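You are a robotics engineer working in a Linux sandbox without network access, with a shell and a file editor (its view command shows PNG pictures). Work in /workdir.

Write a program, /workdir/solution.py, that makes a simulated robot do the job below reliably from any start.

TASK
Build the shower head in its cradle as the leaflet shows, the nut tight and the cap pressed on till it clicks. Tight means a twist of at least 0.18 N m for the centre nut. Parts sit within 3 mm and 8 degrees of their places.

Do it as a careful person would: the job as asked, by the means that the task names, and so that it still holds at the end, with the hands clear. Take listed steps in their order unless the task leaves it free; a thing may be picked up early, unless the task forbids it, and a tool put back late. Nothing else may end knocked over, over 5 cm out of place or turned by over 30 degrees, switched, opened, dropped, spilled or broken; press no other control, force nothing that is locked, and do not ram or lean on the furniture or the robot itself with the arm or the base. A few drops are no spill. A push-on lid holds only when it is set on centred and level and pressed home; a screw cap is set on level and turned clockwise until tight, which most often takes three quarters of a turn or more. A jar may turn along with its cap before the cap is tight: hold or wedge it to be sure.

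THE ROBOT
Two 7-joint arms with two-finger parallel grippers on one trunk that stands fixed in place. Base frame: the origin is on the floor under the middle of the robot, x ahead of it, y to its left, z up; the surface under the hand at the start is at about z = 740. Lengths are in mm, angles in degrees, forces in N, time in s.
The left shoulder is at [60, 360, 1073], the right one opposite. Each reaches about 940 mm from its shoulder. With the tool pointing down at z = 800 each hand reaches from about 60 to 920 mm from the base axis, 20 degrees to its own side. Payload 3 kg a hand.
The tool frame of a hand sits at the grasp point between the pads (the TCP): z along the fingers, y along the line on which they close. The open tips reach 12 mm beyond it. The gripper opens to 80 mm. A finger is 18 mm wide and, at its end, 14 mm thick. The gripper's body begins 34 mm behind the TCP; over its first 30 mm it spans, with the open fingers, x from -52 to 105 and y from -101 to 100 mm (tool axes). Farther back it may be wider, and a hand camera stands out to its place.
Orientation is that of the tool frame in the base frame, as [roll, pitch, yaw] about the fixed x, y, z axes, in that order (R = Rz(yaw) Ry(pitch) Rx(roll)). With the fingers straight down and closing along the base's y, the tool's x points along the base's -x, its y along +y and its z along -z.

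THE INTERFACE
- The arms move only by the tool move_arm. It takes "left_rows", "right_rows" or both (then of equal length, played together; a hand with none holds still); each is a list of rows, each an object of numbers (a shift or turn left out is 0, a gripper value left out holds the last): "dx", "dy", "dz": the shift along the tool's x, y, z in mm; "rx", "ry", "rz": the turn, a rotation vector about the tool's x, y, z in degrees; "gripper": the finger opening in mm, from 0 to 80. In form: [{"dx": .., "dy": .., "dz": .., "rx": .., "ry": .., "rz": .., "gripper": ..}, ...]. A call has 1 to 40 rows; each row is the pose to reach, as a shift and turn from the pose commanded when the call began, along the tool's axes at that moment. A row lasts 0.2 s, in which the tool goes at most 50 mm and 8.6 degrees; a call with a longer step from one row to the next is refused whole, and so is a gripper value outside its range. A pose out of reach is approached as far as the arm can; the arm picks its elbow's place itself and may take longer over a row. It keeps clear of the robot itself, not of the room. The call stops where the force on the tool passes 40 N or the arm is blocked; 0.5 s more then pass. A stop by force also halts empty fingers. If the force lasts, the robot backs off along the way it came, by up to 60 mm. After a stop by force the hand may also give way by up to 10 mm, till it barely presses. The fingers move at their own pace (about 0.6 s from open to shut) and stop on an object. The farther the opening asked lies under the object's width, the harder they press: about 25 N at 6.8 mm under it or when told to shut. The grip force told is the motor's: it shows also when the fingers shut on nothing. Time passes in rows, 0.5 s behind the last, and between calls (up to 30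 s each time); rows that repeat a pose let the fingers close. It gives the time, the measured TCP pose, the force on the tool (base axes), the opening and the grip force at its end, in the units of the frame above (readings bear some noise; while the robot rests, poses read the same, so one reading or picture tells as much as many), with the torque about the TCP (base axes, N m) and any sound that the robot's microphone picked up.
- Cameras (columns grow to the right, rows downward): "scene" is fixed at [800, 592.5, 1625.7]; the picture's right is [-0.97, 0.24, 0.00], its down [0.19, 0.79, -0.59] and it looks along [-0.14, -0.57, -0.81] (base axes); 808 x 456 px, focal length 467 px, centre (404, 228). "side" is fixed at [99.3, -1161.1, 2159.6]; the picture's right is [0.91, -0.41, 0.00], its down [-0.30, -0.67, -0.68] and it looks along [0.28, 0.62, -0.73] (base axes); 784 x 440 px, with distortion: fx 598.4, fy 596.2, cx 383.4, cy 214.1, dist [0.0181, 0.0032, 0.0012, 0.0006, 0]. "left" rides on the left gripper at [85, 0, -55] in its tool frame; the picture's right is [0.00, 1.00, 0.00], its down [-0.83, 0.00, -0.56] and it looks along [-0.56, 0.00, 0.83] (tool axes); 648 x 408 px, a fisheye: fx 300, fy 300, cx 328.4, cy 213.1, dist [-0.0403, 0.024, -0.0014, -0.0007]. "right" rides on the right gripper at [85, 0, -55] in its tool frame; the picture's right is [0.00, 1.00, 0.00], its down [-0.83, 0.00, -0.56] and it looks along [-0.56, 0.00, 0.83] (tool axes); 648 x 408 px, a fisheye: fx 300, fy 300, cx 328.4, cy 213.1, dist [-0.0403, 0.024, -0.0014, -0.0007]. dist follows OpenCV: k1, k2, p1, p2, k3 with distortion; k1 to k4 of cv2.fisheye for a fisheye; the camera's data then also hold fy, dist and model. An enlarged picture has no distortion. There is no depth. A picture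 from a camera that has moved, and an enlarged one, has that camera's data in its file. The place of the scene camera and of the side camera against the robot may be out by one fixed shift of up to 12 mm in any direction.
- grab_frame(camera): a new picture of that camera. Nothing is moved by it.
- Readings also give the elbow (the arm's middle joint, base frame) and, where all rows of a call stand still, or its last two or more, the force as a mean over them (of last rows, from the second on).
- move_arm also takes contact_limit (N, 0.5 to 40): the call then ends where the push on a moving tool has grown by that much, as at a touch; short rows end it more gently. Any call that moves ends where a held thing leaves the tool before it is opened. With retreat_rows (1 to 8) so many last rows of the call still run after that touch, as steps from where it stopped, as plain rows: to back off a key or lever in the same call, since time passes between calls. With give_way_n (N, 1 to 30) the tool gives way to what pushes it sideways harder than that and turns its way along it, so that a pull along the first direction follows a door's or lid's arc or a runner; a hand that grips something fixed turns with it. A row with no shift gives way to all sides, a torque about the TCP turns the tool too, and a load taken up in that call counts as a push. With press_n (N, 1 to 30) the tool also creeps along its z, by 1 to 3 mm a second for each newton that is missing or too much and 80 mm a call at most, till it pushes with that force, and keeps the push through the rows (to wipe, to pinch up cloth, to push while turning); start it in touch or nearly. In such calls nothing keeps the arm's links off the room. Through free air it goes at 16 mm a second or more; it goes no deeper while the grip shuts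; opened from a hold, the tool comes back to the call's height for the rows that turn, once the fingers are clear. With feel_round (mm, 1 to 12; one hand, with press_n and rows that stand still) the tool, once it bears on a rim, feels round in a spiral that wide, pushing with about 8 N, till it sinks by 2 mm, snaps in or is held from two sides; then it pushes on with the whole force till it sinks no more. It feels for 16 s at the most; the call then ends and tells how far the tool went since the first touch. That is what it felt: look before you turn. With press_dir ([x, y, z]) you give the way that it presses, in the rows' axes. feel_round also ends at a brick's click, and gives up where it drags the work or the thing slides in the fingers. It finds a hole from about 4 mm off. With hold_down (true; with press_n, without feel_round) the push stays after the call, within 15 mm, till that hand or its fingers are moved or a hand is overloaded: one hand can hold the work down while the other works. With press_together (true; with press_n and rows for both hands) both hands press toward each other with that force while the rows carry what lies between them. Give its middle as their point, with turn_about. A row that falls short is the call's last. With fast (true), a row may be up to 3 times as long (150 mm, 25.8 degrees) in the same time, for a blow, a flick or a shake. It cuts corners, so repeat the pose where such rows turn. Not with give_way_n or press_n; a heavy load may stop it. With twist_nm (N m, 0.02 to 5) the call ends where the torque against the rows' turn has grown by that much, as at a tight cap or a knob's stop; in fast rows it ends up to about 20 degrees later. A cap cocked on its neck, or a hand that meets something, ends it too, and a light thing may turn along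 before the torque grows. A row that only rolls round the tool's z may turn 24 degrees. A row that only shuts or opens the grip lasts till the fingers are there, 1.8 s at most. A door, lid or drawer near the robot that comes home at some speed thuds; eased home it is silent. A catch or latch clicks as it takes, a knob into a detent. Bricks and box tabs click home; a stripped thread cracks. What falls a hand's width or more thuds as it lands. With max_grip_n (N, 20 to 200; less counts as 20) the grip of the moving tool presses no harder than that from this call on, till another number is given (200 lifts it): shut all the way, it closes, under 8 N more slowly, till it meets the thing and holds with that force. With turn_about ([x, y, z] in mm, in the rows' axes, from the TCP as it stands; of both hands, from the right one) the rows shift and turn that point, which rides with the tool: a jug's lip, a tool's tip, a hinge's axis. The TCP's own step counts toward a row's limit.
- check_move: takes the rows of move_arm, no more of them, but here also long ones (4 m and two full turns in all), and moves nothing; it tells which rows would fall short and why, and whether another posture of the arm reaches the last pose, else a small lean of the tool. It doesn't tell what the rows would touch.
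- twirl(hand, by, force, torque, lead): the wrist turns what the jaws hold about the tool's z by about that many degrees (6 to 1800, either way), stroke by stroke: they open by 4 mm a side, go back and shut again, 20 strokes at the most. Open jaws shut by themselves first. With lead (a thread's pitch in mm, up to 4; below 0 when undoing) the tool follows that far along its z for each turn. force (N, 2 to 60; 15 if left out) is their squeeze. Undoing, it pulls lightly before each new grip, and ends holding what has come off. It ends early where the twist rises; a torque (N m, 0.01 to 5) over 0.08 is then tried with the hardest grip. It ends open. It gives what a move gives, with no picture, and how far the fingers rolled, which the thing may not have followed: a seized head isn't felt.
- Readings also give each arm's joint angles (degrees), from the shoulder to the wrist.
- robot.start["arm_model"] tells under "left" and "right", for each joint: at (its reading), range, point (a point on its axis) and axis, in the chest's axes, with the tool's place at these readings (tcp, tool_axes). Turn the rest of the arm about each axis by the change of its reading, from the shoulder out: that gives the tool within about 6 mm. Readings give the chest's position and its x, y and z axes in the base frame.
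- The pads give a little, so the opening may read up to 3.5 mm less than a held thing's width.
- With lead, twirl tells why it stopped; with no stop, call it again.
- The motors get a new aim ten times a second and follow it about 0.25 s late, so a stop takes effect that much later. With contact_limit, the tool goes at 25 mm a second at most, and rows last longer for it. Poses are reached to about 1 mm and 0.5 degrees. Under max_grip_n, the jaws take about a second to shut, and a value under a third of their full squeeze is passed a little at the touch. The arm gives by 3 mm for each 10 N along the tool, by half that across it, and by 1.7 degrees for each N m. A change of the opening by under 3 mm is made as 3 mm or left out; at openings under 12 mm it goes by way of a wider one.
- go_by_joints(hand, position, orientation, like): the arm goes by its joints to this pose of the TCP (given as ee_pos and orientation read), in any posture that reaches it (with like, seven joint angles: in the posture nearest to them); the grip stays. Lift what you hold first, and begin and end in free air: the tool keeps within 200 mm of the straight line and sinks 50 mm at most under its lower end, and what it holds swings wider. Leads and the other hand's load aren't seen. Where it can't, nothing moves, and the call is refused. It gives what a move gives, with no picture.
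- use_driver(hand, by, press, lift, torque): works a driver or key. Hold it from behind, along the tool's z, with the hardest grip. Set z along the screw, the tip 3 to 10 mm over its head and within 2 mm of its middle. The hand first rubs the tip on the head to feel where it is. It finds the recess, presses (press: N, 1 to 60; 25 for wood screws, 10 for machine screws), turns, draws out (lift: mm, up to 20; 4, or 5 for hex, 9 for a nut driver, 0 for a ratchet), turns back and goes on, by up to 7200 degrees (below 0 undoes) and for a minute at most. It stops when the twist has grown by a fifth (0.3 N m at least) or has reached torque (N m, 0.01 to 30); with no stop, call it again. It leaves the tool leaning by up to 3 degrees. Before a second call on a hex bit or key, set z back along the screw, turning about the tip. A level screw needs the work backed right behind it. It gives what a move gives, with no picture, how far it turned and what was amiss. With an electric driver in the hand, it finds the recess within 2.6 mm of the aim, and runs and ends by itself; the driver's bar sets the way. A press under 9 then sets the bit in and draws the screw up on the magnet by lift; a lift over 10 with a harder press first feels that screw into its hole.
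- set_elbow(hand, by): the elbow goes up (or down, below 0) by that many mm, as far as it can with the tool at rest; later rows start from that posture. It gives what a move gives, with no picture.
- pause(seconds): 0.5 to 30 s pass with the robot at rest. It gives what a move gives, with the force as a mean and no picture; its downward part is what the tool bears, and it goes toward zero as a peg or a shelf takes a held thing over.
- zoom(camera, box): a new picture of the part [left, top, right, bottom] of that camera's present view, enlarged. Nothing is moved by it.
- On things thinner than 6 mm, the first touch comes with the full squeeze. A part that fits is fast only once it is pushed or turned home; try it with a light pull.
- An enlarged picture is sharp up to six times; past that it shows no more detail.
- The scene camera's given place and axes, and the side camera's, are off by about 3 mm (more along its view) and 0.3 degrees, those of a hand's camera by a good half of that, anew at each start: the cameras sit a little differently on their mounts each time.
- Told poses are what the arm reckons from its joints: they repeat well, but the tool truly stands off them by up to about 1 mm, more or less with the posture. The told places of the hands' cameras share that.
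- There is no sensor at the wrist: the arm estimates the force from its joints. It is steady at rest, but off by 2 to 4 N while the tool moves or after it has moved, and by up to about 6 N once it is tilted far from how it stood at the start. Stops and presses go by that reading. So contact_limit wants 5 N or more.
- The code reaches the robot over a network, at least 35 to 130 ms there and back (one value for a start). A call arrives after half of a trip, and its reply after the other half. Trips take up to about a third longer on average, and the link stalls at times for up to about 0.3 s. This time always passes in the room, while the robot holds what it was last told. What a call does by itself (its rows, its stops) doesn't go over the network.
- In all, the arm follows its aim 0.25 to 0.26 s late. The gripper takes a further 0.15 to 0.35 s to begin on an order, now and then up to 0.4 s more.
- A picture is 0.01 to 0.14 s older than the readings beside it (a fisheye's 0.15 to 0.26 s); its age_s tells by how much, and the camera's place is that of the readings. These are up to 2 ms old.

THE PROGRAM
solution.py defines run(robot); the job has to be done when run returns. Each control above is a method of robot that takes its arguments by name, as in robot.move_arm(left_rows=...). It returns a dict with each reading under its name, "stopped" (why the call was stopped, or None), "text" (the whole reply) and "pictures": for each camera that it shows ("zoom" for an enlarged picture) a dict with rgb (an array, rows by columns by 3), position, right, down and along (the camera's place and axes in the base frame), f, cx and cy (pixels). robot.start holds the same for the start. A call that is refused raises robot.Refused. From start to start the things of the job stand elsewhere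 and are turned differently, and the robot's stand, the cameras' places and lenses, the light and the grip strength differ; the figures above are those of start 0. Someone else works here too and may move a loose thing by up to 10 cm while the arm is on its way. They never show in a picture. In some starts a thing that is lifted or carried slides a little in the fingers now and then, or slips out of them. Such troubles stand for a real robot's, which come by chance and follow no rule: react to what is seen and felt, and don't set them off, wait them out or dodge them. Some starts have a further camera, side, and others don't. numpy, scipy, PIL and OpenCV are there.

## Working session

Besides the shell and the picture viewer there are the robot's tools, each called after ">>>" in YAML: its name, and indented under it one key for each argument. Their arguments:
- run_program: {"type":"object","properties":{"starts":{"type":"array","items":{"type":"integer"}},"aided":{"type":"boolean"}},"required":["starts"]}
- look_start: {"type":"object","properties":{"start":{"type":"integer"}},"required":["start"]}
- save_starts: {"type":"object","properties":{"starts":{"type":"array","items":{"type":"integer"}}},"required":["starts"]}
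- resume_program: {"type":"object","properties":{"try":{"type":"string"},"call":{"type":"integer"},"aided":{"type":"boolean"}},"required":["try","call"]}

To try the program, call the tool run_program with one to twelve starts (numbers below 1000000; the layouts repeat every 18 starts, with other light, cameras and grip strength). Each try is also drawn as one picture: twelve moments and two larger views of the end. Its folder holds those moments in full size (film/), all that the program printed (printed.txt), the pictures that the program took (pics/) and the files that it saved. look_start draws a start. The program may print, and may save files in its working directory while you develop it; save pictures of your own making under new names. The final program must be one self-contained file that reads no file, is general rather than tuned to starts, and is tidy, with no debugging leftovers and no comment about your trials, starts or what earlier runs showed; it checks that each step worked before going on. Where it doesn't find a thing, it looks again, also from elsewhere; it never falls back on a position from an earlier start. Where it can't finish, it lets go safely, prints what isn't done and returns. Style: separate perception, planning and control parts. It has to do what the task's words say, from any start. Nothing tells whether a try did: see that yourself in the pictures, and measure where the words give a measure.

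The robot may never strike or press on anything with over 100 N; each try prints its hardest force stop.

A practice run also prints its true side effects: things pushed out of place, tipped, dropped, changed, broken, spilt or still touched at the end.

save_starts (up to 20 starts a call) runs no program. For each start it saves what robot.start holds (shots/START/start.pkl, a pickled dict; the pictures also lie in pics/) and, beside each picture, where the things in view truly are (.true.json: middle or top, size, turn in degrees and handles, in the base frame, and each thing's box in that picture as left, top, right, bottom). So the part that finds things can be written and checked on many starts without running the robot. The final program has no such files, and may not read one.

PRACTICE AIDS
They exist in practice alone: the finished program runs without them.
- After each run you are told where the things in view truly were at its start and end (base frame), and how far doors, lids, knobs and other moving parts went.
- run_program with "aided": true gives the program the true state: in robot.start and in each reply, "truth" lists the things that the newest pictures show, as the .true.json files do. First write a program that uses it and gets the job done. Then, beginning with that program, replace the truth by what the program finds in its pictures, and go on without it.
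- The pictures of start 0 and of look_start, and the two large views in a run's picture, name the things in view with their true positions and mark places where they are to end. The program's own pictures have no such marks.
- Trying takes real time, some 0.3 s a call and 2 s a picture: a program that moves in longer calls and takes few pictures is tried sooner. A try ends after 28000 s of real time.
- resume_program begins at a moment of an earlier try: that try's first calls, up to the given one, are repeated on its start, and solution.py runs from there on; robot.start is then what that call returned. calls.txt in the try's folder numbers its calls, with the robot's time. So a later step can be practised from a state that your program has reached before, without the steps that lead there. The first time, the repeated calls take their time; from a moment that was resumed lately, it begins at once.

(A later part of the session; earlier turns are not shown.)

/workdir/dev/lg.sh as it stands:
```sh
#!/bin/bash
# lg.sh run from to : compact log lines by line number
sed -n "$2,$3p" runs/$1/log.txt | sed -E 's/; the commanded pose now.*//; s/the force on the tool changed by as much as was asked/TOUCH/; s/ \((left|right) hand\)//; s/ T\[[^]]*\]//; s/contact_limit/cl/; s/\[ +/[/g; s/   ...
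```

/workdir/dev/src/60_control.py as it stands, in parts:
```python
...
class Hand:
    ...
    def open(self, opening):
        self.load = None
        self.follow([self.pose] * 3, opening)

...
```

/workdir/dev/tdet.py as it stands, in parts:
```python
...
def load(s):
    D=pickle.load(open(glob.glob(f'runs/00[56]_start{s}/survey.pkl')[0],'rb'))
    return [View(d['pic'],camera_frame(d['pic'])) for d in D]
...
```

>>> run_program:
  starts: [6,7,8,11,13,14,15,16,17]
  aided: true

```text
start 6: the program ran to its end; ended at 957 s after 544 calls; force stops 0; side effects: none; picture: runs/021_start6/film.png
truly, at the start (base frame, mm): white strainer middle [819.0, -71.0, 744.0], turned -149.0 degrees; flow limiter middle [774.0, -150.0, 744.0], turned -10.0 degrees; rubber seal middle [585.0, 95.0, 753.0], turned -90.0 degrees; pod carrier middle [765.0, 95.0, 757.0], turned -90.0 degrees; rain pod middle [476.0, -309.0, 750.0], turned 81.0 degrees; mist pod middle [545.0, -401.0, 750.0], turned 159.0 degrees; rain pod middle [636.0, -335.0, 750.0], turned 56.0 degrees; mist pod middle [560.0, -532.0, 750.0], turned -45.0 degrees; rain pod middle [603.0, -253.0, 750.0], turned -75.0 degrees; mist pod middle [552.0, -268.0, 750.0], turned 10.0 degrees; pulse turbine middle [932.0, -351.0, 745.0], turned -95.0 degrees; spray face middle [749.0, -472.0, 750.0], turned -92.0 degrees; centre nut middle [516.0, 267.0, 746.0], turned 46.0 degrees; trim cap middle [679.0, 249.0, 748.0], turned -114.0 degrees; shower housing middle [650.0, -100.0, 796.0], turned -90.0 degrees
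truly, at the end (base frame, mm): rubber seal middle [649.0, -101.0, 804.0], turned -144.0 degrees; pod carrier middle [649.0, -101.0, 814.0], turned -91.0 degrees; rain pod middle [672.0, -61.0, 821.0], turned 99.0 degrees; mist pod middle [626.0, -61.0, 821.0], turned 179.0 degrees; rain pod middle [603.0, -101.0, 821.0], turned 76.0 degrees; mist pod middle [695.0, -102.0, 821.0], turned -3.0 degrees; rain pod middle [671.0, -141.0, 821.0], turned -65.0 degrees; mist pod middle [625.0, -140.0, 821.0], turned 22.0 degrees; pulse turbine middle [649.0, -100.0, 816.0], turned -57.0 degrees; spray face middle [649.0, -101.0, 825.0], turned -90.0 degrees; centre nut middle [649.0, -100.0, 841.0], turned 132.0 degrees; trim cap middle [649.0, -100.0, 843.0], turned -143.0 degrees
The shower head is built.

start 7: the program ran to its end; ended at 360 s after 229 calls; force stops 0; side effects: none; picture: runs/021_start7/film.png
truly, at the start (base frame, mm): white strainer middle [519.0, -63.0, 744.0], turned 106.0 degrees; flow limiter middle [791.0, -48.0, 744.0], turned -75.0 degrees; rubber seal middle [585.0, 195.0, 753.0], turned -90.0 degrees; pod carrier middle [765.0, 195.0, 757.0], turned -90.0 degrees; rain pod middle [597.0, -330.0, 750.0], turned -120.0 degrees; mist pod middle [637.0, -261.0, 750.0], turned -117.0 degrees; rain pod middle [534.0, -210.0, 750.0], turned 138.0 degrees; mist pod middle [518.0, -459.0, 750.0], turned -165.0 degrees; rain pod middle [442.0, -6.0, 750.0], turned 60.0 degrees; mist pod middle [474.0, -334.0, 750.0], turned 177.0 degrees; pulse turbine middle [389.0, -204.0, 745.0], turned 75.0 degrees; spray face middle [756.0, -471.0, 750.0], turned 63.0 degrees; centre nut middle [569.0, 392.0, 746.0], turned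 65.0 degrees; trim cap middle [837.0, 405.0, 748.0], turned 64.0 degrees; shower housing middle [650.0, 0.0, 796.0], turned -90.0 degrees
truly, at the end (base frame, mm): white strainer middle [650.0, 0.0, 793.0], turned 123.0 degrees; flow limiter middle [754.0, -4.0, 744.0], turned -74.0 degrees; rubber seal middle [585.0, 195.0, 753.0], turned -90.0 degrees; pod carrier middle [765.0, 195.0, 757.0], turned -90.0 degrees; rain pod middle [597.0, -330.0, 750.0], turned -120.0 degrees; mist pod middle [637.0, -261.0, 750.0], turned -117.0 degrees; rain pod middle [534.0, -210.0, 750.0], turned 138.0 degrees; mist pod middle [518.0, -459.0, 750.0], turned -165.0 degrees; rain pod middle [442.0, -6.0, 750.0], turned 60.0 degrees; mist pod middle [474.0, -334.0, 750.0], turned 177.0 degrees; pulse turbine middle [389.0, -204.0, 745.0], turned 75.0 degrees; spray face middle [756.0, -471.0, 750.0], turned 63.0 degrees; centre nut middle [569.0, 392.0, 746.0], turned 65.0 degrees; trim cap middle [837.0, 405.0, 748.0], turned 64.0 degrees
Trying again: the fingers didn't close on the flow limiter.
Stopped: the flow limiter is nowhere to be reached. Not done: flow limiter, seal, pod carrier, rain pod, rain pod, rain pod, mist pod, mist pod, mist pod, turbine, spray face, centre nut, trim cap.

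start 8: the program ran to its end; ended at 893 s after 508 calls; force stops 0; side effects: none; picture: runs/021_start8/film.png
truly, at the start (base frame, mm): white strainer middle [572.0, -40.0, 744.0], turned -88.0 degrees; flow limiter middle [468.0, -25.0, 744.0], turned -134.0 degrees; rubber seal middle [585.0, 295.0, 753.0], turned -90.0 degrees; pod carrier middle [765.0, 295.0, 757.0], turned -90.0 degrees; rain pod middle [575.0, -184.0, 750.0], turned 117.0 degrees; mist pod middle [473.0, 118.0, 750.0], turned -8.0 degrees; rain pod middle [635.0, -274.0, 750.0], turned -92.0 degrees; mist pod middle [417.0, 83.0, 750.0], turned 50.0 degrees; rain pod middle [630.0, -203.0, 750.0], turned -13.0 degrees; mist pod middle [721.0, -222.0, 750.0], turned 14.0 degrees; pulse turbine middle [839.0, -264.0, 745.0], turned -147.0 degrees; spray face middle [701.0, -79.0, 755.0], turned -90.0 degrees; centre nut middle [620.0, 432.0, 746.0], turned -142.0 degrees; trim cap middle [595.0, 549.0, 748.0], turned -133.0 degrees; shower housing middle [650.0, 100.0, 796.0], turned -90.0 degrees
truly, at the end (base frame, mm): white strainer middle [649.0, 100.0, 793.0], turned -84.0 degrees; flow limiter middle [649.0, 100.0, 802.0], turned -137.0 degrees; rubber seal middle [649.0, 101.0, 804.0], turned -65.0 degrees; pod carrier middle [649.0, 100.0, 814.0], turned -90.0 degrees; rain pod middle [602.0, 100.0, 821.0], turned 147.0 degrees; mist pod middle [626.0, 140.0, 821.0], turned -21.0 degrees; rain pod middle [672.0, 140.0, 821.0], turned -62.0 degrees; mist pod middle [625.0, 61.0, 821.0], turned 66.0 degrees; rain pod middle [672.0, 61.0, 821.0], turned 4.0 degrees; mist pod middle [695.0, 101.0, 821.0], turned 46.0 degrees; pulse turbine middle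 [648.0, 101.0, 816.0], turned -141.0 degrees; spray face middle [649.0, 101.0, 825.0], turned -90.0 degrees; centre nut middle [649.0, 101.0, 841.0], turned -58.0 degrees; trim cap middle [649.0, 101.0, 843.0], turned -177.0 degrees
The shower head is built.

start 11: the program ran to its end; ended at 974 s after 555 calls; force stops 0; side effects: none; picture: runs/021_start11/film.png
truly, at the start (base frame, mm): white strainer middle [409.0, -50.0, 744.0], turned -7.0 degrees; flow limiter middle [517.0, -145.0, 744.0], turned -53.0 degrees; rubber seal middle [585.0, 198.0, 753.0], turned -91.0 degrees; pod carrier middle [765.0, 195.0, 757.0], turned -90.0 degrees; rain pod middle [588.0, -304.0, 750.0], turned -17.0 degrees; mist pod middle [513.0, -89.0, 750.0], turned 123.0 degrees; rain pod middle [358.0, -365.0, 750.0], turned -128.0 degrees; mist pod middle [478.0, -319.0, 750.0], turned -176.0 degrees; rain pod middle [613.0, -210.0, 750.0], turned 112.0 degrees; mist pod middle [507.0, -405.0, 750.0], turned -70.0 degrees; pulse turbine middle [694.0, -360.0, 745.0], turned -175.0 degrees; spray face middle [759.0, -272.0, 757.0], turned 28.0 degrees; centre nut middle [597.0, 335.0, 746.0], turned -5.0 degrees; trim cap middle [844.0, 317.0, 748.0], turned -60.0 degrees; shower housing middle [650.0, 0.0, 796.0], turned -90.0 degrees
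truly, at the end (base frame, mm): white strainer middle [651.0, -1.0, 793.0], turned -17.0 degrees; flow limiter middle [651.0, -1.0, 802.0], turned -50.0 degrees; rubber seal middle [651.0, -1.0, 804.0], turned -73.0 degrees; pod carrier middle [651.0, -1.0, 814.0], turned -93.0 degrees; rain pod middle [606.0, 1.0, 821.0], turned -2.0 degrees; mist pod middle [626.0, -40.0, 821.0], turned 109.0 degrees; rain pod middle [676.0, 37.0, 821.0], turned -93.0 degrees; mist pod middle [630.0, 39.0, 821.0], turned -159.0 degrees; rain pod middle [672.0, -42.0, 821.0], turned 122.0 degrees; mist pod middle [697.0, -4.0, 821.0], turned -39.0 degrees; pulse turbine middle [651.0, -2.0, 816.0], turned -168.0 degrees; spray face middle [652.0, -1.0, 825.0], turned 27.0 degrees; centre nut middle [651.0, -1.0, 841.0], turned 78.0 degrees; trim cap middle [651.0, -1.0, 843.0], turned -88.0 degrees
Trying again: the seal slipped out of the left hand.
The shower head is built.

start 13: the program ran to its end; ended at 726 s after 436 calls; force stops 0; side effects: none; picture: runs/021_start13/film.png
truly, at the start (base frame, mm): white strainer middle [782.0, 20.0, 744.0], turned -132.0 degrees; flow limiter middle [497.0, 93.0, 744.0], turned -111.0 degrees; rubber seal middle [585.0, 245.0, 753.0], turned -90.0 degrees; pod carrier middle [765.0, 245.0, 757.0], turned -90.0 degrees; rain pod middle [517.0, -19.0, 750.0], turned -93.0 degrees; mist pod middle [821.0, -64.0, 750.0], turned 99.0 degrees; rain pod middle [643.0, -162.0, 750.0], turned -35.0 degrees; mist pod middle [802.0, 96.0, 750.0], turned 95.0 degrees; rain pod middle [588.0, -217.0, 750.0], turned 161.0 degrees; mist pod middle [387.0, -6.0, 750.0], turned 118.0 degrees; pulse turbine middle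 [505.0, -252.0, 745.0], turned 41.0 degrees; spray face middle [858.0, -305.0, 750.0], turned 91.0 degrees; centre nut middle [531.0, 406.0, 746.0], turned -20.0 degrees; trim cap middle [650.0, 376.0, 748.0], turned 46.0 degrees; shower housing middle [650.0, 50.0, 796.0], turned -90.0 degrees
truly, at the end (base frame, mm): white strainer middle [651.0, 50.0, 793.0], turned -175.0 degrees; flow limiter middle [650.0, 49.0, 802.0], turned -130.0 degrees; rubber seal middle [650.0, 50.0, 804.0], turned -117.0 degrees; pod carrier middle [650.0, 49.0, 814.0], turned -90.0 degrees; rain pod middle [673.0, 10.0, 821.0], turned -84.0 degrees; mist pod middle [774.0, 21.0, 750.0], turned 102.0 degrees; rain pod middle [605.0, 49.0, 821.0], turned -16.0 degrees; mist pod middle [627.0, 89.0, 821.0], turned 56.0 degrees; rain pod middle [673.0, 89.0, 821.0], turned -177.0 degrees; mist pod middle [696.0, 49.0, 821.0], turned 113.0 degrees; pulse turbine middle [505.0, -252.0, 745.0], turned 41.0 degrees; spray face middle [858.0, -305.0, 750.0], turned 91.0 degrees; centre nut middle [531.0, 406.0, 746.0], turned -20.0 degrees; trim cap middle [650.0, 376.0, 748.0], turned 46.0 degrees
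Trying again: the fingers didn't close on the mist pod.
Stopped: the mist pod is nowhere to be reached. Not done: mist pod, turbine, spray face, centre nut, trim cap.

start 14: the program ran to its end; ended at 956 s after 542 calls; force stops 0; side effects: none; picture: runs/021_start14/film.png
truly, at the start (base frame, mm): white strainer middle [474.0, 78.0, 744.0], turned 1.0 degrees; flow limiter middle [411.0, 39.0, 744.0], turned -79.0 degrees; rubber seal middle [585.0, 295.0, 753.0], turned -90.0 degrees; pod carrier middle [765.0, 295.0, 757.0], turned -90.0 degrees; rain pod middle [648.0, -21.0, 750.0], turned 115.0 degrees; mist pod middle [565.0, -62.0, 750.0], turned 112.0 degrees; rain pod middle [586.0, -138.0, 750.0], turned 117.0 degrees; mist pod middle [579.0, -199.0, 750.0], turned -111.0 degrees; rain pod middle [653.0, -275.0, 750.0], turned 96.0 degrees; mist pod middle [477.0, -225.0, 750.0], turned -57.0 degrees; pulse turbine middle [658.0, -127.0, 745.0], turned 37.0 degrees; spray face middle [796.0, -156.0, 755.0], turned 95.0 degrees; centre nut middle [704.0, 425.0, 746.0], turned -167.0 degrees; trim cap middle [814.0, 460.0, 748.0], turned -125.0 degrees; shower housing middle [650.0, 100.0, 796.0], turned -90.0 degrees
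truly, at the end (base frame, mm): white strainer middle [650.0, 99.0, 793.0], turned -28.0 degrees; flow limiter middle [650.0, 99.0, 802.0], turned -59.0 degrees; rubber seal middle [649.0, 99.0, 804.0], turned -67.0 degrees; pod carrier middle [649.0, 99.0, 814.0], turned -92.0 degrees; rain pod middle [670.0, 59.0, 821.0], turned 150.0 degrees; mist pod middle [624.0, 60.0, 821.0], turned 99.0 degrees; rain pod middle [603.0, 101.0, 821.0], turned 135.0 degrees; mist pod middle [627.0, 140.0, 821.0], turned -87.0 degrees; rain pod middle [673.0, 139.0, 821.0], turned 136.0 degrees; mist pod middle [695.0, 98.0, 821.0], turned -30.0 degrees; pulse turbine middle [649.0, 100.0, 816.0], turned 64.0 degrees; spray face middle [649.0, 100.0, 825.0], turned 148.0 degrees; centre nut middle [650.0, 99.0, 841.0], turned -80.0 degrees; trim cap middle [650.0, 99.0, 843.0], turned -142.0 degrees
Trying again: the rain pod isn't where it was seen.
The shower head is built.

start 15: the program ran to its end; ended at 968 s after 548 calls; force stops 0; side effects: none; picture: runs/021_start15/film.png
truly, at the start (base frame, mm): white strainer middle [845.0, -405.0, 744.0], turned -15.0 degrees; flow limiter middle [491.0, -6.0, 744.0], turned 3.0 degrees; rubber seal middle [635.0, 95.0, 753.0], turned -90.0 degrees; pod carrier middle [536.0, 328.0, 747.0], turned -115.0 degrees; rain pod middle [564.0, -138.0, 750.0], turned -162.0 degrees; mist pod middle [825.0, -127.0, 750.0], turned -37.0 degrees; rain pod middle [556.0, -397.0, 750.0], turned -103.0 degrees; mist pod middle [444.0, -260.0, 750.0], turned -36.0 degrees; rain pod middle [674.0, -261.0, 750.0], turned -120.0 degrees; mist pod middle [647.0, -375.0, 750.0], turned 62.0 degrees; pulse turbine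 middle [700.0, -447.0, 745.0], turned 4.0 degrees; spray face middle [845.0, -485.0, 754.0], turned 124.0 degrees; centre nut middle [820.0, -38.0, 746.0], turned 30.0 degrees; trim cap middle [818.0, 280.0, 748.0], turned 164.0 degrees
truly, at the end (base frame, mm): white strainer middle [700.0, -100.0, 793.0], turned 10.0 degrees; flow limiter middle [700.0, -99.0, 802.0], turned -14.0 degrees; rubber seal middle [701.0, -100.0, 804.0], turned -88.0 degrees; pod carrier middle [700.0, -100.0, 814.0], turned -150.0 degrees; rain pod middle [723.0, -140.0, 821.0], turned -147.0 degrees; mist pod middle [678.0, -140.0, 821.0], turned -40.0 degrees; rain pod middle [723.0, -60.0, 821.0], turned -77.0 degrees; mist pod middle [676.0, -61.0, 821.0], turned -30.0 degrees; rain pod middle [654.0, -100.0, 821.0], turned -104.0 degrees; mist pod middle [746.0, -99.0, 821.0], turned 84.0 degrees; pulse turbine middle [700.0, -101.0, 816.0], turned 28.0 degrees; spray face middle [700.0, -99.0, 825.0], turned 150.0 degrees; centre nut middle [541.0, 361.0, 746.0], turned -53.0 degrees; trim cap middle [818.0, 280.0, 748.0], turned 164.0 degrees; shower housing middle [700.0, -100.0, 796.0], turned -90.0 degrees; leaflet middle [1059.0, -11.0, 873.0], turned -87.0 degrees
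Trying again: the fingers met something over the seal.
Trying again: the left hand fell short of its goal.
Stopped: the left hand fell short of its goal. Not done: centre nut, trim cap.

start 16: the program ran to its end; ended at 1406 s after 790 calls; force stops 0; side effects: none; picture: runs/021_start16/film.png
truly, at the start (base frame, mm): white strainer middle [585.0, -294.0, 744.0], turned -76.0 degrees; flow limiter middle [858.0, 29.0, 744.0], turned -74.0 degrees; rubber seal middle [635.0, 145.0, 753.0], turned -90.0 degrees; pod carrier middle [828.0, 179.0, 757.0], turned 119.0 degrees; rain pod middle [402.0, -229.0, 750.0], turned 148.0 degrees; mist pod middle [831.0, -55.0, 750.0], turned -61.0 degrees; rain pod middle [689.0, -216.0, 750.0], turned -116.0 degrees; mist pod middle [560.0, 3.0, 750.0], turned 57.0 degrees; rain pod middle [793.0, -172.0, 750.0], turned 79.0 degrees; mist pod middle [564.0, -53.0, 750.0], turned -139.0 degrees; pulse turbine middle [592.0, -480.0, 745.0], turned -73.0 degrees; spray face middle [757.0, -491.0, 750.0], turned -29.0 degrees; centre nut middle [530.0, 299.0, 746.0], turned 19.0 degrees; trim cap middle [701.0, 340.0, 748.0], turned 139.0 degrees; shower housing middle [700.0, -50.0, 796.0], turned -90.0 degrees
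truly, at the end (base frame, mm): white strainer middle [700.0, -50.0, 793.0], turned -61.0 degrees; flow limiter middle [700.0, -51.0, 802.0], turned -163.0 degrees; rubber seal middle [700.0, -51.0, 804.0], turned 58.0 degrees; pod carrier middle [700.0, -51.0, 814.0], turned 149.0 degrees; rain pod middle [724.0, -12.0, 821.0], turned 153.0 degrees; mist pod middle [676.0, -90.0, 821.0], turned -18.0 degrees; rain pod middle [654.0, -49.0, 821.0], turned -108.0 degrees; mist pod middle [746.0, -52.0, 821.0], turned 105.0 degrees; rain pod middle [722.0, -91.0, 821.0], turned 54.0 degrees; mist pod middle [678.0, -11.0, 821.0], turned -109.0 degrees; pulse turbine middle [700.0, -50.0, 816.0], turned 13.0 degrees; spray face middle [700.0, -50.0, 825.0], turned -31.0 degrees; centre nut middle [700.0, -50.0, 841.0], turned 111.0 degrees; trim cap middle [700.0, -50.0, 843.0], turned 109.0 degrees
Trying again: the flow limiter sits askew in the fingers.
Trying again: the flow limiter isn't where it was seen.
The shower head is built.

start 17: the program ran to its end; ended at 1113 s after 596 calls; force stops 0; side effects: none; picture: runs/021_start17/film.png
truly, at the start (base frame, mm): white strainer middle [604.0, -471.0, 744.0], turned 143.0 degrees; flow limiter middle [830.0, -23.0, 744.0], turned 65.0 degrees; rubber seal middle [635.0, 145.0, 753.0], turned -90.0 degrees; pod carrier middle [812.0, 127.0, 757.0], turned 2.0 degrees; rain pod middle [617.0, -368.0, 750.0], turned -22.0 degrees; mist pod middle [526.0, -356.0, 750.0], turned -82.0 degrees; rain pod middle [560.0, -284.0, 750.0], turned -65.0 degrees; mist pod middle [728.0, -342.0, 750.0], turned -2.0 degrees; rain pod middle [680.0, -405.0, 750.0], turned -33.0 degrees;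 mist pod middle [616.0, -175.0, 750.0], turned -142.0 degrees; pulse turbine middle [684.0, -231.0, 745.0], turned -50.0 degrees; spray face middle [869.0, -374.0, 750.0], turned 86.0 degrees; centre nut middle [639.0, 290.0, 746.0], turned -167.0 degrees; trim cap middle [740.0, 330.0, 748.0], turned 61.0 degrees; shower housing middle [700.0, -50.0, 796.0], turned -90.0 degrees
truly, at the end (base frame, mm): white strainer middle [700.0, -51.0, 793.0], turned 176.0 degrees; flow limiter middle [700.0, -51.0, 802.0], turned 56.0 degrees; rubber seal middle [700.0, -50.0, 804.0], turned -89.0 degrees; pod carrier middle [700.0, -51.0, 814.0], turned -31.0 degrees; rain pod middle [653.0, -50.0, 821.0], turned 6.0 degrees; mist pod middle [745.0, -52.0, 821.0], turned -59.0 degrees; rain pod middle [722.0, -91.0, 821.0], turned -53.0 degrees; mist pod middle [678.0, -10.0, 821.0], turned 10.0 degrees; rain pod middle [724.0, -12.0, 821.0], turned -7.0 degrees; mist pod middle [676.0, -90.0, 821.0], turned -142.0 degrees; pulse turbine middle [699.0, -51.0, 816.0], turned -45.0 degrees; spray face middle [700.0, -50.0, 825.0], turned 149.0 degrees; centre nut middle [700.0, -51.0, 841.0], turned -77.0 degrees; trim cap middle [700.0, -51.0, 843.0], turned 31.0 degrees
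The shower head is built.
```

```bash
cd /workdir; for s in 7 13; do n=$(grep -n "didn't close" runs/021_start$s/log.txt | head -1 | cut -d: -f1); dev/lg.sh 021_start$s $((n-12)) $((n+6)) 200; echo; done; grep -n "TROUBLE" runs/021_start15/log.txt runs/021_start16/log.txt runs/021_start14/log.txt
```

```text
>> bring_in flow limiter [call 86]
>> gather [call 86]
>> choose flow limiter [call 86]
<< choose grasp(flow limiter@[790. -48. 740.83] tilt 0.0 yaw 0.0 R yaw 156 lean -4 open 35 cost 11.9)
>> take grasp(flow limiter@[790. -48. 740.83] tilt 0.0 yaw 0.0 R yaw 156 lean -4 open 35 cost 11.9) [call 86]
#87 t=143.5 R n=17 g=35.0 -> [789.2, -48.0, 815.7] [179.7, -4.2, -24.0] F[0.3, -0.2, -0.7] w=35.5 gf=0.3 
 fit37 #88 flow limiter [790.79 -47.61 741.65] tilt 0.1 yaw 0.0 sup 0.88 n 151 (moved [0.79 0.39 0.82])
 TRUE #89 flow limiter [754.0, -4.0, 744.0] yaw -74.0 tilt 0
#89 t=144.9 R n=3 g= -> [789.8, -46.9, 783.4] [-179.7, -3.9, -24.1] F[-0.1, 0.0, -0.8] w=35.5 gf=0.1 
#90 t=147.3 R n=9 g= {'cl': 7.0} -> [790.4, -46.6, 755.1] [-179.6, -3.9, -24.0] F[1.4, -0.4, 0.3] w=35.5 gf=0.0 
#91 t=148.8 R n=2 g=0.0 {'max_grip_n': 30.0} -> [790.5, -46.6, 755.1] [179.9, -3.6, -24.0] F[0.3, -0.1, -0.4] w=0.0 gf=15.7 
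#92 t=149.6 R n=1 g= -> [790.5, -46.6, 755.2] [179.9, -3.6, -24.0] F[0.4, -0.2, -0.5] w=0.0 gf=15.6 
!! TROUBLE in take: the fingers didn't close on the flow limiter
>> let_go [call 92]
#93 t=152.2 R n=10 g= -> [789.2, -47.3, 900.4] [180.0, -3.7, -23.9] F[1.3, 0.2, -0.8] w=0.0 gf=15.9 
>> inspect flow limiter [call 93]
#94 t=156.2 R n=13 g=80.0 -> [669.1, -2.2, 914.1] [179.9, -0.2, -15.7] F[-0.3, -0.3, -0.5] w=80.0 gf=0.2 
 fit38 #95 housing [649.5 0.87 741.05] tilt 0.1 yaw 0.0 sup 0.95 n 408 (moved [0.02 -0.32 0.21])
 fit39 #96 flow limiter [649.05 1.08 799.97] tilt 0.2 yaw 0.0 sup 0.12 n 113 (moved [-0.44 0.21 1.14])

>> gather [call 293]
>> choose mist pod240 [call 293]
<< choose grasp(mist pod@[820. -64. 740.72] tilt 0.0 yaw 0.0 R yaw 42 lean 8 open 34 cost 12.7)
>> take grasp(mist pod@[820. -64. 740.72] tilt 0.0 yaw 0.0 R yaw 42 lean 8 open 34 cost 12.7) [call 293]
#294 t=529.6 L n=13 g= -> [399.0, 400.2, 1021.6] [-179.7, 0.2, 179.9] F[0.3, -1.0, 1.0] w=79.5 gf=0.1 
#295 t=537.7 R n=35 g=33.6 -> [819.4, -65.3, 822.4] [180.0, 7.7, -137.9] F[-1.8, -0.4, 0.7] w=33.3 gf=0.0 
 fit101 #296 mist pod [820.09 -63.48 742.09] tilt 0.1 yaw -0.0 sup 0.88 n 186 (moved [0.09 0.52 1.37])
 TRUE #297 mist pod [774.0, 21.0, 750.0] yaw 102.0 tilt 0
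#297 t=539.2 R n=3 g= -> [819.7, -64.0, 793.9] [-179.7, 8.1, -137.8] F[-1.9, -0.8, 1.3] w=33.3 gf=0.1 
#298 t=541.7 R n=9 g= {'cl': 7.0} -> [819.8, -64.5, 766.0] [179.8, 8.1, -138.2] F[-1.3, -0.6, 0.3] w=33.3 gf=0.0 
#299 t=543.1 R n=2 g=0.0 {'max_grip_n': 30.0} -> [819.8, -64.3, 766.6] [179.9, 8.1, -138.2] F[-1.9, -0.6, 0.7] w=0.0 gf=21.5 
#300 t=543.9 R n=1 g= -> [819.8, -64.3, 766.6] [179.8, 8.1, -138.2] F[-1.9, -0.7, 0.6] w=0.0 gf=21.3 
!! TROUBLE in take: the fingers didn't close on the mist pod
>> let_go [call 300]
#301 t=546.3 R n=9 g= -> [820.1, -64.5, 901.0] [179.8, 8.1, -138.3] F[-1.2, -1.9, -0.5] w=0.0 gf=21.5 
>> inspect mist pod240 [call 301]
#302 t=551.2 R n=17 g=80.0 -> [639.3, 33.2, 915.2] [-179.9, 0.0, -124.6] F[0.4, -1.0, -0.3] w=79.9 gf=0.1 
 fit102 #303 housing [650.05 50.42 740.85] tilt 0.0 yaw -0.0 sup 0.82 n 283 (moved [0.16 0.69 0.13])
 fit103 #303 pod carrier [650.16 50.07 807.54] tilt 0.0 yaw -0.2 sup 0.80 n 475 (moved [-0.05 0.49 0.22])

runs/021_start15/log.txt:164:!! TROUBLE in take: the fingers met something over the seal
runs/021_start15/log.txt:165:!! TROUBLE in gather: the fingers met something over the seal
runs/021_start15/log.txt:1027:!! TROUBLE in insert: the left hand fell short of its goal
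runs/021_start15/log.txt:1046:!! TROUBLE in inspect: the left hand fell short of its goal
runs/021_start15/log.txt:1047:!! TROUBLE in bring_in: the left hand fell short of its goal
runs/021_start16/log.txt:351:!! TROUBLE in insert: the flow limiter sits askew in the fingers
runs/021_start16/log.txt:596:!! TROUBLE in take: the flow limiter isn't where it was seen
runs/021_start14/log.txt:291:!! TROUBLE in take: the rain pod isn't where it was seen
```

```bash
cd /workdir; dev/lg.sh 021_start15 1005 1048 260 | grep -v TRUE; echo; dev/lg.sh 021_start16 330 375 220;  dev/lg.sh 021_start15 154 166 220
```

```text
#522 t=916.3 R n=4 g=80.0 -> [805.4, -470.2, 1040.3] [-179.7, 0.1, -180.0] F[-0.7, -2.1, 1.1] w=79.4 gf=0.0 
#524 t=918.7 R n=8 g=80.0 -> [805.7, -200.7, 1041.8] [179.8, 0.0, 179.8] F[-1.3, -2.8, 1.5] w=79.4 gf=0.2 
#526 t=920.1 R n=4 g=80.0 -> [715.0, -200.9, 1039.4] [180.0, -17.8, -179.9] F[-0.1, -1.7, -0.2] w=79.4 gf=0.0 
#528 t=922.0 R n=6 g=80.0 -> [545.0, -199.7, 1040.6] [179.8, -18.1, -179.8] F[0.8, -2.4, 0.4] w=79.4 gf=0.0 
#530 t=924.4 R n=9 g= -> [399.1, -400.1, 1020.5] [179.9, 0.1, 179.8] F[1.2, -1.0, 1.5] w=79.4 gf=0.0 
>> update [call 530]
 loose [('centre nu', 670, 292, 747), ('trim cap', 816, 278, 749)]
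<< choose grasp(centre nut@[670. 292. 740.62] tilt 0.0 yaw 0.0 L yaw -54 lean -0 open 40 cost 2.1)
>> take grasp(centre nut@[670. 292. 740.62] tilt 0.0 yaw 0.0 L yaw -54 lean -0 open 40 cost 2.1) [call 530]
#531 t=935.3 L n=24 g=40.0 -> [670.6, 292.3, 815.2] [179.8, 0.1, 126.0] F[0.2, 0.2, 0.9] w=39.9 gf=0.1 
 fit174 #532 centre nut [670.82 291.88 740.12] tilt 0.1 yaw 0.0 sup 0.94 n 130 (moved [0.82 -0.12 -0.51])
#533 t=936.8 L n=3 g= -> [670.8, 292.3, 782.8] [-179.9, -0.4, 126.0] F[0.4, -0.1, 1.0] w=39.9 gf=0.0 
#534 t=939.1 L n=9 g= {'cl': 7.0} -> [671.0, 292.6, 755.7] [179.8, 0.1, 126.0] F[-0.1, 0.7, 1.8] w=39.9 gf=0.0 
#535 t=940.5 L n=2 g=0.0 {'max_grip_n': 30.0} -> [671.0, 292.7, 755.8] [179.8, 0.1, 126.0] F[0.0, 0.6, 1.9] w=28.3 gf=21.9 
#536 t=941.3 L n=1 g= -> [671.0, 292.7, 755.8] [179.8, 0.1, 126.0] F[0.0, 0.7, 2.0] w=28.3 gf=22.5 
#537 t=942.5 L n=3 g= -> [670.8, 292.7, 769.9] [179.8, 0.0, 126.0] F[0.6, 0.0, -1.1] w=28.3 gf=22.0 
<< take grasp(centre nut@[670.82 291.88 740.12] tilt 0.1 yaw 0.0 L yaw -54 lean -0 open 40 cost 2.1)
>> insert centre nut [call 537]
#538 t=946.9 L n=28 g= -> [692.6, 0.6, 860.3] [179.7, 0.1, -159.5] F[-0.3, 1.1, 0.8] w=28.3 gf=22.1 left hand out of reach, approached as far as the arm can: row 19 (row 19: joint 1 at its end (1 is at the shoulder); short by 7.0 mm and 2.0 degrees)
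!! TROUBLE in insert: the left hand fell short of its goal
>> let_go [call 538]
>> put_aside [call 538]
#539 t=952.9 L n=26 g= -> [538.9, 360.6, 785.0] [179.9, -0.2, -99.0] F[0.2, 0.0, -0.1] w=28.3 gf=21.8 
>> measure_load [call 539]
 fit175 #540 centre nut [538.8 360.22 769.56] tilt 0.3 yaw 135.0 sup 0.98 n 101 (moved [-0.53 -0.11 0.14])
<< measure_load True
 load [0.01 0.07 14.7 ] [-0.26 0.05 0. ]
#541 t=954.0 L n=2 g= -> [540.3, 360.4, 775.8] [179.9, 0.3, -98.9] F[0.4, 0.8, 0.0] w=28.3 gf=22.2 
#542 t=956.2 L n=8 g= {'cl': 7.0} -> [540.1, 359.6, 756.6] [179.6, 0.0, -99.1] F[0.2, 0.9, -0.2] w=28.3 gf=22.8 
#543 t=957.6 L n=3 g=40.0 -> [540.2, 359.6, 756.7] [179.6, 0.0, -99.1] F[0.3, 0.8, 0.2] w=39.5 gf=0.0 
#544 t=958.7 L n=3 g= -> [539.0, 360.7, 786.0] [179.6, 0.0, -99.0] F[0.4, -0.4, -1.0] w=39.5 gf=0.0 
#545 t=960.9 L n=8 g= -> [539.6, 360.3, 901.5] [179.6, 0.0, -99.0] F[0.1, -0.2, -0.5] w=39.5 gf=0.0 
>> inspect centre nut [call 545]
#546 t=966.8 L n=31 g=80.0 -> [657.7, -24.6, 915.0] [180.0, -0.1, -141.4] F[0.8, 0.6, 1.9] w=79.4 gf=0.1 left hand out of reach, approached as far as the arm can: row 23 (row 23: joint 1 at its end (1 is at the shoulder); short by 10.0 mm and 1.0 degrees)
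!! TROUBLE in inspect: the left hand fell short of its goal
!! TROUBLE in bring_in: the left hand fell short of its goal
>> clear_hands [call 546]

>> measure_load [call 175]
 fit70 #176 flow limiter [699.26 -48.5 854.4 ] tilt 1.9 yaw -76.8 sup 0.61 n 51 (moved [-0. 0.29 0.65])
 fit71 #176 flow limiter [699.69 -48.88 854.63] tilt 1.8 yaw -76.8 sup 0.52 n 63 (moved [0.44 -0.1 0.88])
<< measure_load True
 load [4.94 -0.03 10.95] [1.13 38.39 -0.62]
>> sighted_seat flow limiter [call 176]
 fit72 #177 housing [699.45 -50.72 740.62] tilt 0.0 yaw 0.0 sup 0.75 n 388 (moved [-0.87 -0.75 0.11])
<< sighted_seat [699.45 -50.72 798.62] yaw 0.0
>> lower_onto [699.78 -52.18 798.62] yaw -77.0 flow limiter 4.567391256154246 [call 177]
 TRUE #178 flow limiter [701.0, -55.0, 853.0] yaw -153.0 tilt 14
#178 t=305.8 L n=1 g= -> [698.9, -49.2, 864.4] [-178.5, 38.4, 103.4] F[0.9, -0.3, -2.8] w=23.2 gf=20.5 
 TRUE #179 flow limiter [702.0, -55.0, 848.0] yaw -153.0 tilt 15
#179 t=307.2 L n=4 g= {'cl': 7.0} -> [699.3, -49.1, 859.0] [-178.5, 38.3, 103.4] F[0.8, -0.7, -1.0] w=23.2 gf=19.7 stopped in row 3: TOUCH
<< lower_onto False
 TRUE #180 flow limiter [702.0, -55.0, 854.0] yaw -153.0 tilt 15
#180 t=308.4 L n=3 g= -> [699.4, -49.0, 865.3] [-178.5, 38.3, 103.4] F[0.5, -0.5, -1.8] w=23.2 gf=20.0 
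>> measure_load [call 180]
 fit73 #181 flow limiter [700.05 -50.9 853.74] tilt 0.3 yaw -76.8 sup 0.41 n 37 (moved [-0.48 1.05 0.15])
 fit74 #181 flow limiter [699.66 -49.4 852.94] tilt 4.3 yaw -76.8 sup 0.54 n 35 (moved [-0.87 2.55 -0.65])
<< measure_load False
 load [4.94 -0.03 10.95] [1.13 38.39 -0.62]
!! TROUBLE in insert: the flow limiter sits askew in the fingers
>> let_go [call 181]
>> put_aside [call 181]
 TRUE #182 flow limiter [855.0, 62.0, 772.0] yaw -77.0 tilt 15
#182 t=313.5 L n=20 g= -> [847.3, 61.9, 782.5] [-178.6, 38.2, 179.9] F[3.2, -0.4, -1.3] w=23.2 gf=20.1 
>> measure_load [call 182]
 fit75 #183 flow limiter [850.02 61.25 770.9 ] tilt 0.3 yaw -0.2 sup 0.60 n 40 (moved [-0.93 -0.29 0.12])
 fit76 #183 flow limiter [849.25 61.08 770.79] tilt 0.9 yaw -0.2 sup 0.59 n 41 (moved [-1.7 -0.46 0.01])
<< measure_load True
 load [5.6 -0.34 10.29] [0.89 38.51 -0.54]
 TRUE #184 flow limiter [856.0, 63.0, 762.0] yaw -77.0 tilt 15
#184 t=314.7 L n=2 g= -> [848.6, 62.4, 771.9] [-178.3, 38.6, -180.0] F[3.2, -0.5, -1.9] w=23.2 gf=20.2 
 TRUE #185 flow limiter [856.0, 63.0, 748.0] yaw -76.0 tilt 16
#185 t=316.8 L n=8 g= {'cl': 7.0} -> [848.3, 62.4, 758.8] [-179.0, 37.6, 179.9] F[2.8, -0.2, -1.0] w=23.2 gf=20.0 stopped in row 8: TOUCH
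 TRUE #186 flow limiter [857.0, 63.0, 744.0] yaw -76.0 tilt 0
#186 t=318.4 L n=3 g=35.0 -> [848.2, 62.3, 758.6] [-179.0, 37.6, 179.8] F[2.7, -0.7, -1.9] w=35.2 gf=0.2 
#187 t=319.6 L n=3 g= -> [848.3, 63.0, 788.5] [-179.0, 37.6, 179.8] F[2.1, -1.2, -1.3] w=35.2 gf=0.0 
#188 t=321.8 L n=8 g= -> [847.7, 62.1, 900.3] [-179.0, 37.5, 179.7] F[3.3, -1.1, -0.2] w=35.2 gf=0.0 
>> inspect flow limiter [call 188]
#189 t=326.4 L n=17 g=80.0 -> [680.3, -45.5, 915.0] [179.8, 0.4, 167.6] F[0.2, 1.2, -1.1] w=80.0 gf=0.0 
 fit77 #190 housing [700. -51.24 740.28] tilt 0.0 yaw -0.0 sup 0.93 n 407 (moved [-0.32 -1.27 -0.23])
 fit78 #191 flow limiter [700.48 -51.17 799.98] tilt 0.2 yaw 0.0 sup 0.12 n 112 (moved [0.47 0.08 1.47])
 fit79 #191 flow limiter [700. -51.24 798.51] tilt 0.0 yaw 0.0 sup 0.00 n 0 (moved [0. 0. 0.])
#192 t=330.7 L n=16 g= -> [399.3, 400.1, 1020.8] [-179.6, -0.1, 179.8] F[1.5, 0.1, -0.4] w=80.0 gf=0.1 
#193 t=332.4 L n=5 g=80.0 -> [544.7, 350.7, 1039.9] [179.8, -18.3, -179.9] F[-0.6, 1.4, -1.9] w=80.0 gf=0.1 
 fit43 #104 spray face [534.03 328.6 733.8 ] tilt 6.4 yaw -26.6 sup 0.51 n 546 (moved [0.03 0.6 -11.82])
 fit44 #104 spray face [936.57 664.74 746.1 ] tilt 5.4 yaw -4.3 sup 0.21 n 524 (moved [-1.43 0.74 0.47])
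 fit45 #104 spray face [939.79 663.63 747.71] tilt 1.1 yaw -3.2 sup 0.12 n 543 (moved [1.79 -0.37 2.08])
 loose [('seal', 415, -400, 744), ('spray fac', 844, -487, 755), ('pod carri', 536, 327, 750), ('strainer', 842, -406, 745), ('flow limi', 490, -6, 745), ('rain pod', 554, -398, 751), ('rain pod', 672, -262, 751), ('rain
>> take grasp(seal@[415.39 -399.57 741.28] tilt 0.5 yaw 0.0 R yaw 12 lean -8 open 17 cost 0.8) [call 104]
#105 t=213.7 R n=16 g=16.69999999999999 -> [430.5, -468.7, 850.1] [-179.7, -7.5, -168.4] F[-2.7, -2.9, -0.7] w=16.8 gf=0.0 
 fit46 #106 seal [416.56 -399.59 741.46] tilt 0.1 yaw 0.0 sup 0.95 n 337 (moved [1.18 -0.03 0.18])
 TRUE #107 rubber seal [375.0, -474.0, 743.0] yaw -147.0 tilt 0
#107 t=215.6 R n=5 g= -> [432.1, -468.6, 782.8] [-179.9, -8.3, -168.0] F[-2.1, -1.8, 2.1] w=16.8 gf=0.0 
#108 t=217.9 R n=9 g= {'cl': 7.0} -> [432.7, -467.5, 759.2] [179.7, -8.0, -168.0] F[-2.4, -2.2, -1.3] w=16.8 gf=0.0 stopped in row 9: TOUCH
!! TROUBLE in take: the fingers met something over the seal
!! TROUBLE in gather: the fingers met something over the seal
>> let_go [call 108]
```

```bash
cd /workdir; python3 - <<'E'
import pickle,glob
s=pickle.load(open(glob.glob('shots/*/start.pkl')[0],'rb'))
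for k in ('left','right'):
    m=s['arm_model'][k]; print(k); 
    for kk in m: print('  ',kk,m[kk])
print(list(s.keys()))
E
tail -3 runs/021_start15/calls.txt | cut -c1-400; grep -l "joint . at its end" runs/*/log.txt;  grep -h -o "joint . at its end\|out of reach[^(]*([^;]*" runs/0[12]*/log.txt | sed -E 's/row [0-9]+//g' | sort | uniq -c
```

```text
left
   at [12.6, -2.31, 4.4, 114.42, 0.16, 67.84, 16.97]
   range [[-164.0, 164.0], [-99.0, 99.0], [-164.0, 164.0], [6.0, 174.0], [-164.0, 164.0], [-33.0, 179.0], [-209.0, 119.0]]
   point [[60.0, 360.0, 0.0], [60.0, 360.0, 0.0], [47.6, 362.8, 315.7], [126.4, 338.7, 319.1], [496.4, 225.9, 250.9], [496.4, 225.9, 250.9], [580.7, 200.3, 144.0]]
   axis [[0.0, 0.0, -1.0], [0.2181, 0.9759, 0.0], [0.0393, -0.0088, -0.9992], [0.2922, 0.9564, 0.0031], [-0.8864, 0.2696, 0.3764], [0.2912, 0.9567, 0.0005], [-0.001, -0.0003, 1.0]]
   slides [False, False, False, False, False, False, False]
   tcp [580.8, 200.3, 44.0]
   tool_axes [[-1.0, -0.0007, -0.001], [-0.0007, 1.0, 0.0003], [0.001, 0.0003, -1.0]]
right
   at [8.75, -3.67, 4.97, 122.64, 0.36, 61.03, 13.51]
   range [[-164.0, 164.0], [-99.0, 99.0], [-164.0, 164.0], [6.0, 174.0], [-164.0, 164.0], [-33.0, 179.0], [-209.0, 119.0]]
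   point [[60.0, -360.0, 0.0], [60.0, -360.0, 0.0], [40.0, -363.1, 315.4], [120.0, -343.5, 320.6], [485.3, -255.1, 206.7], [485.3, -255.1, 206.7], [570.9, -234.5, 99.7]]
   axis [[0.0, 0.0, 1.0], [-0.1521, 0.9884, 0.0], [-0.0633, -0.0097, 0.9979], [-0.2369, 0.9715, -0.0055], [0.8505, 0.2047, -0.4845], [-0.234, 0.9722, 0.0], [-0.0002, -0.0001, -1.0]]
   slides [False, False, False, False, False, False, False]
   tcp [570.8, -234.5, -0.3]
   tool_axes [[-1.0, -0.0004, 0.0002], [-0.0004, 1.0, -0.0001], [-0.0002, -0.0001, -1.0]]
['stopped', 'text', 't', 'left_ee_pos', 'left_orientation', 'left_wrist_force', 'left_wrist_torque', 'left_gripper_width', 'left_grasp_force', 'left_joint angles', 'left_elbow', 'right_ee_pos', 'right_orientation', 'right_wrist_force', 'right_wrist_torque', 'right_gripper_width', 'right_grasp_force', 'right_joint angles', 'right_elbow', 'chest position', 'chest axes', 'pictures', 'arm_model']
546 966.8 s move_arm
547 967.6 s move_arm
548 968.4 s move_arm
runs/012_start0/log.txt
runs/019_start1/log.txt
runs/019_start12/log.txt
runs/019_start15/log.txt
runs/019_start6/log.txt
runs/020_start15/log.txt
runs/021_start15/log.txt
    144 out of reach, approached as far as the arm can:  (: joint 1 at its end (1 is at the shoulder)
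      4 out of reach, approached as far as the arm can:  (: joint 7 at its end (1 is at the shoulder)
     55 out of reach, approached as far as the arm can:  (: the arm is stretched
```

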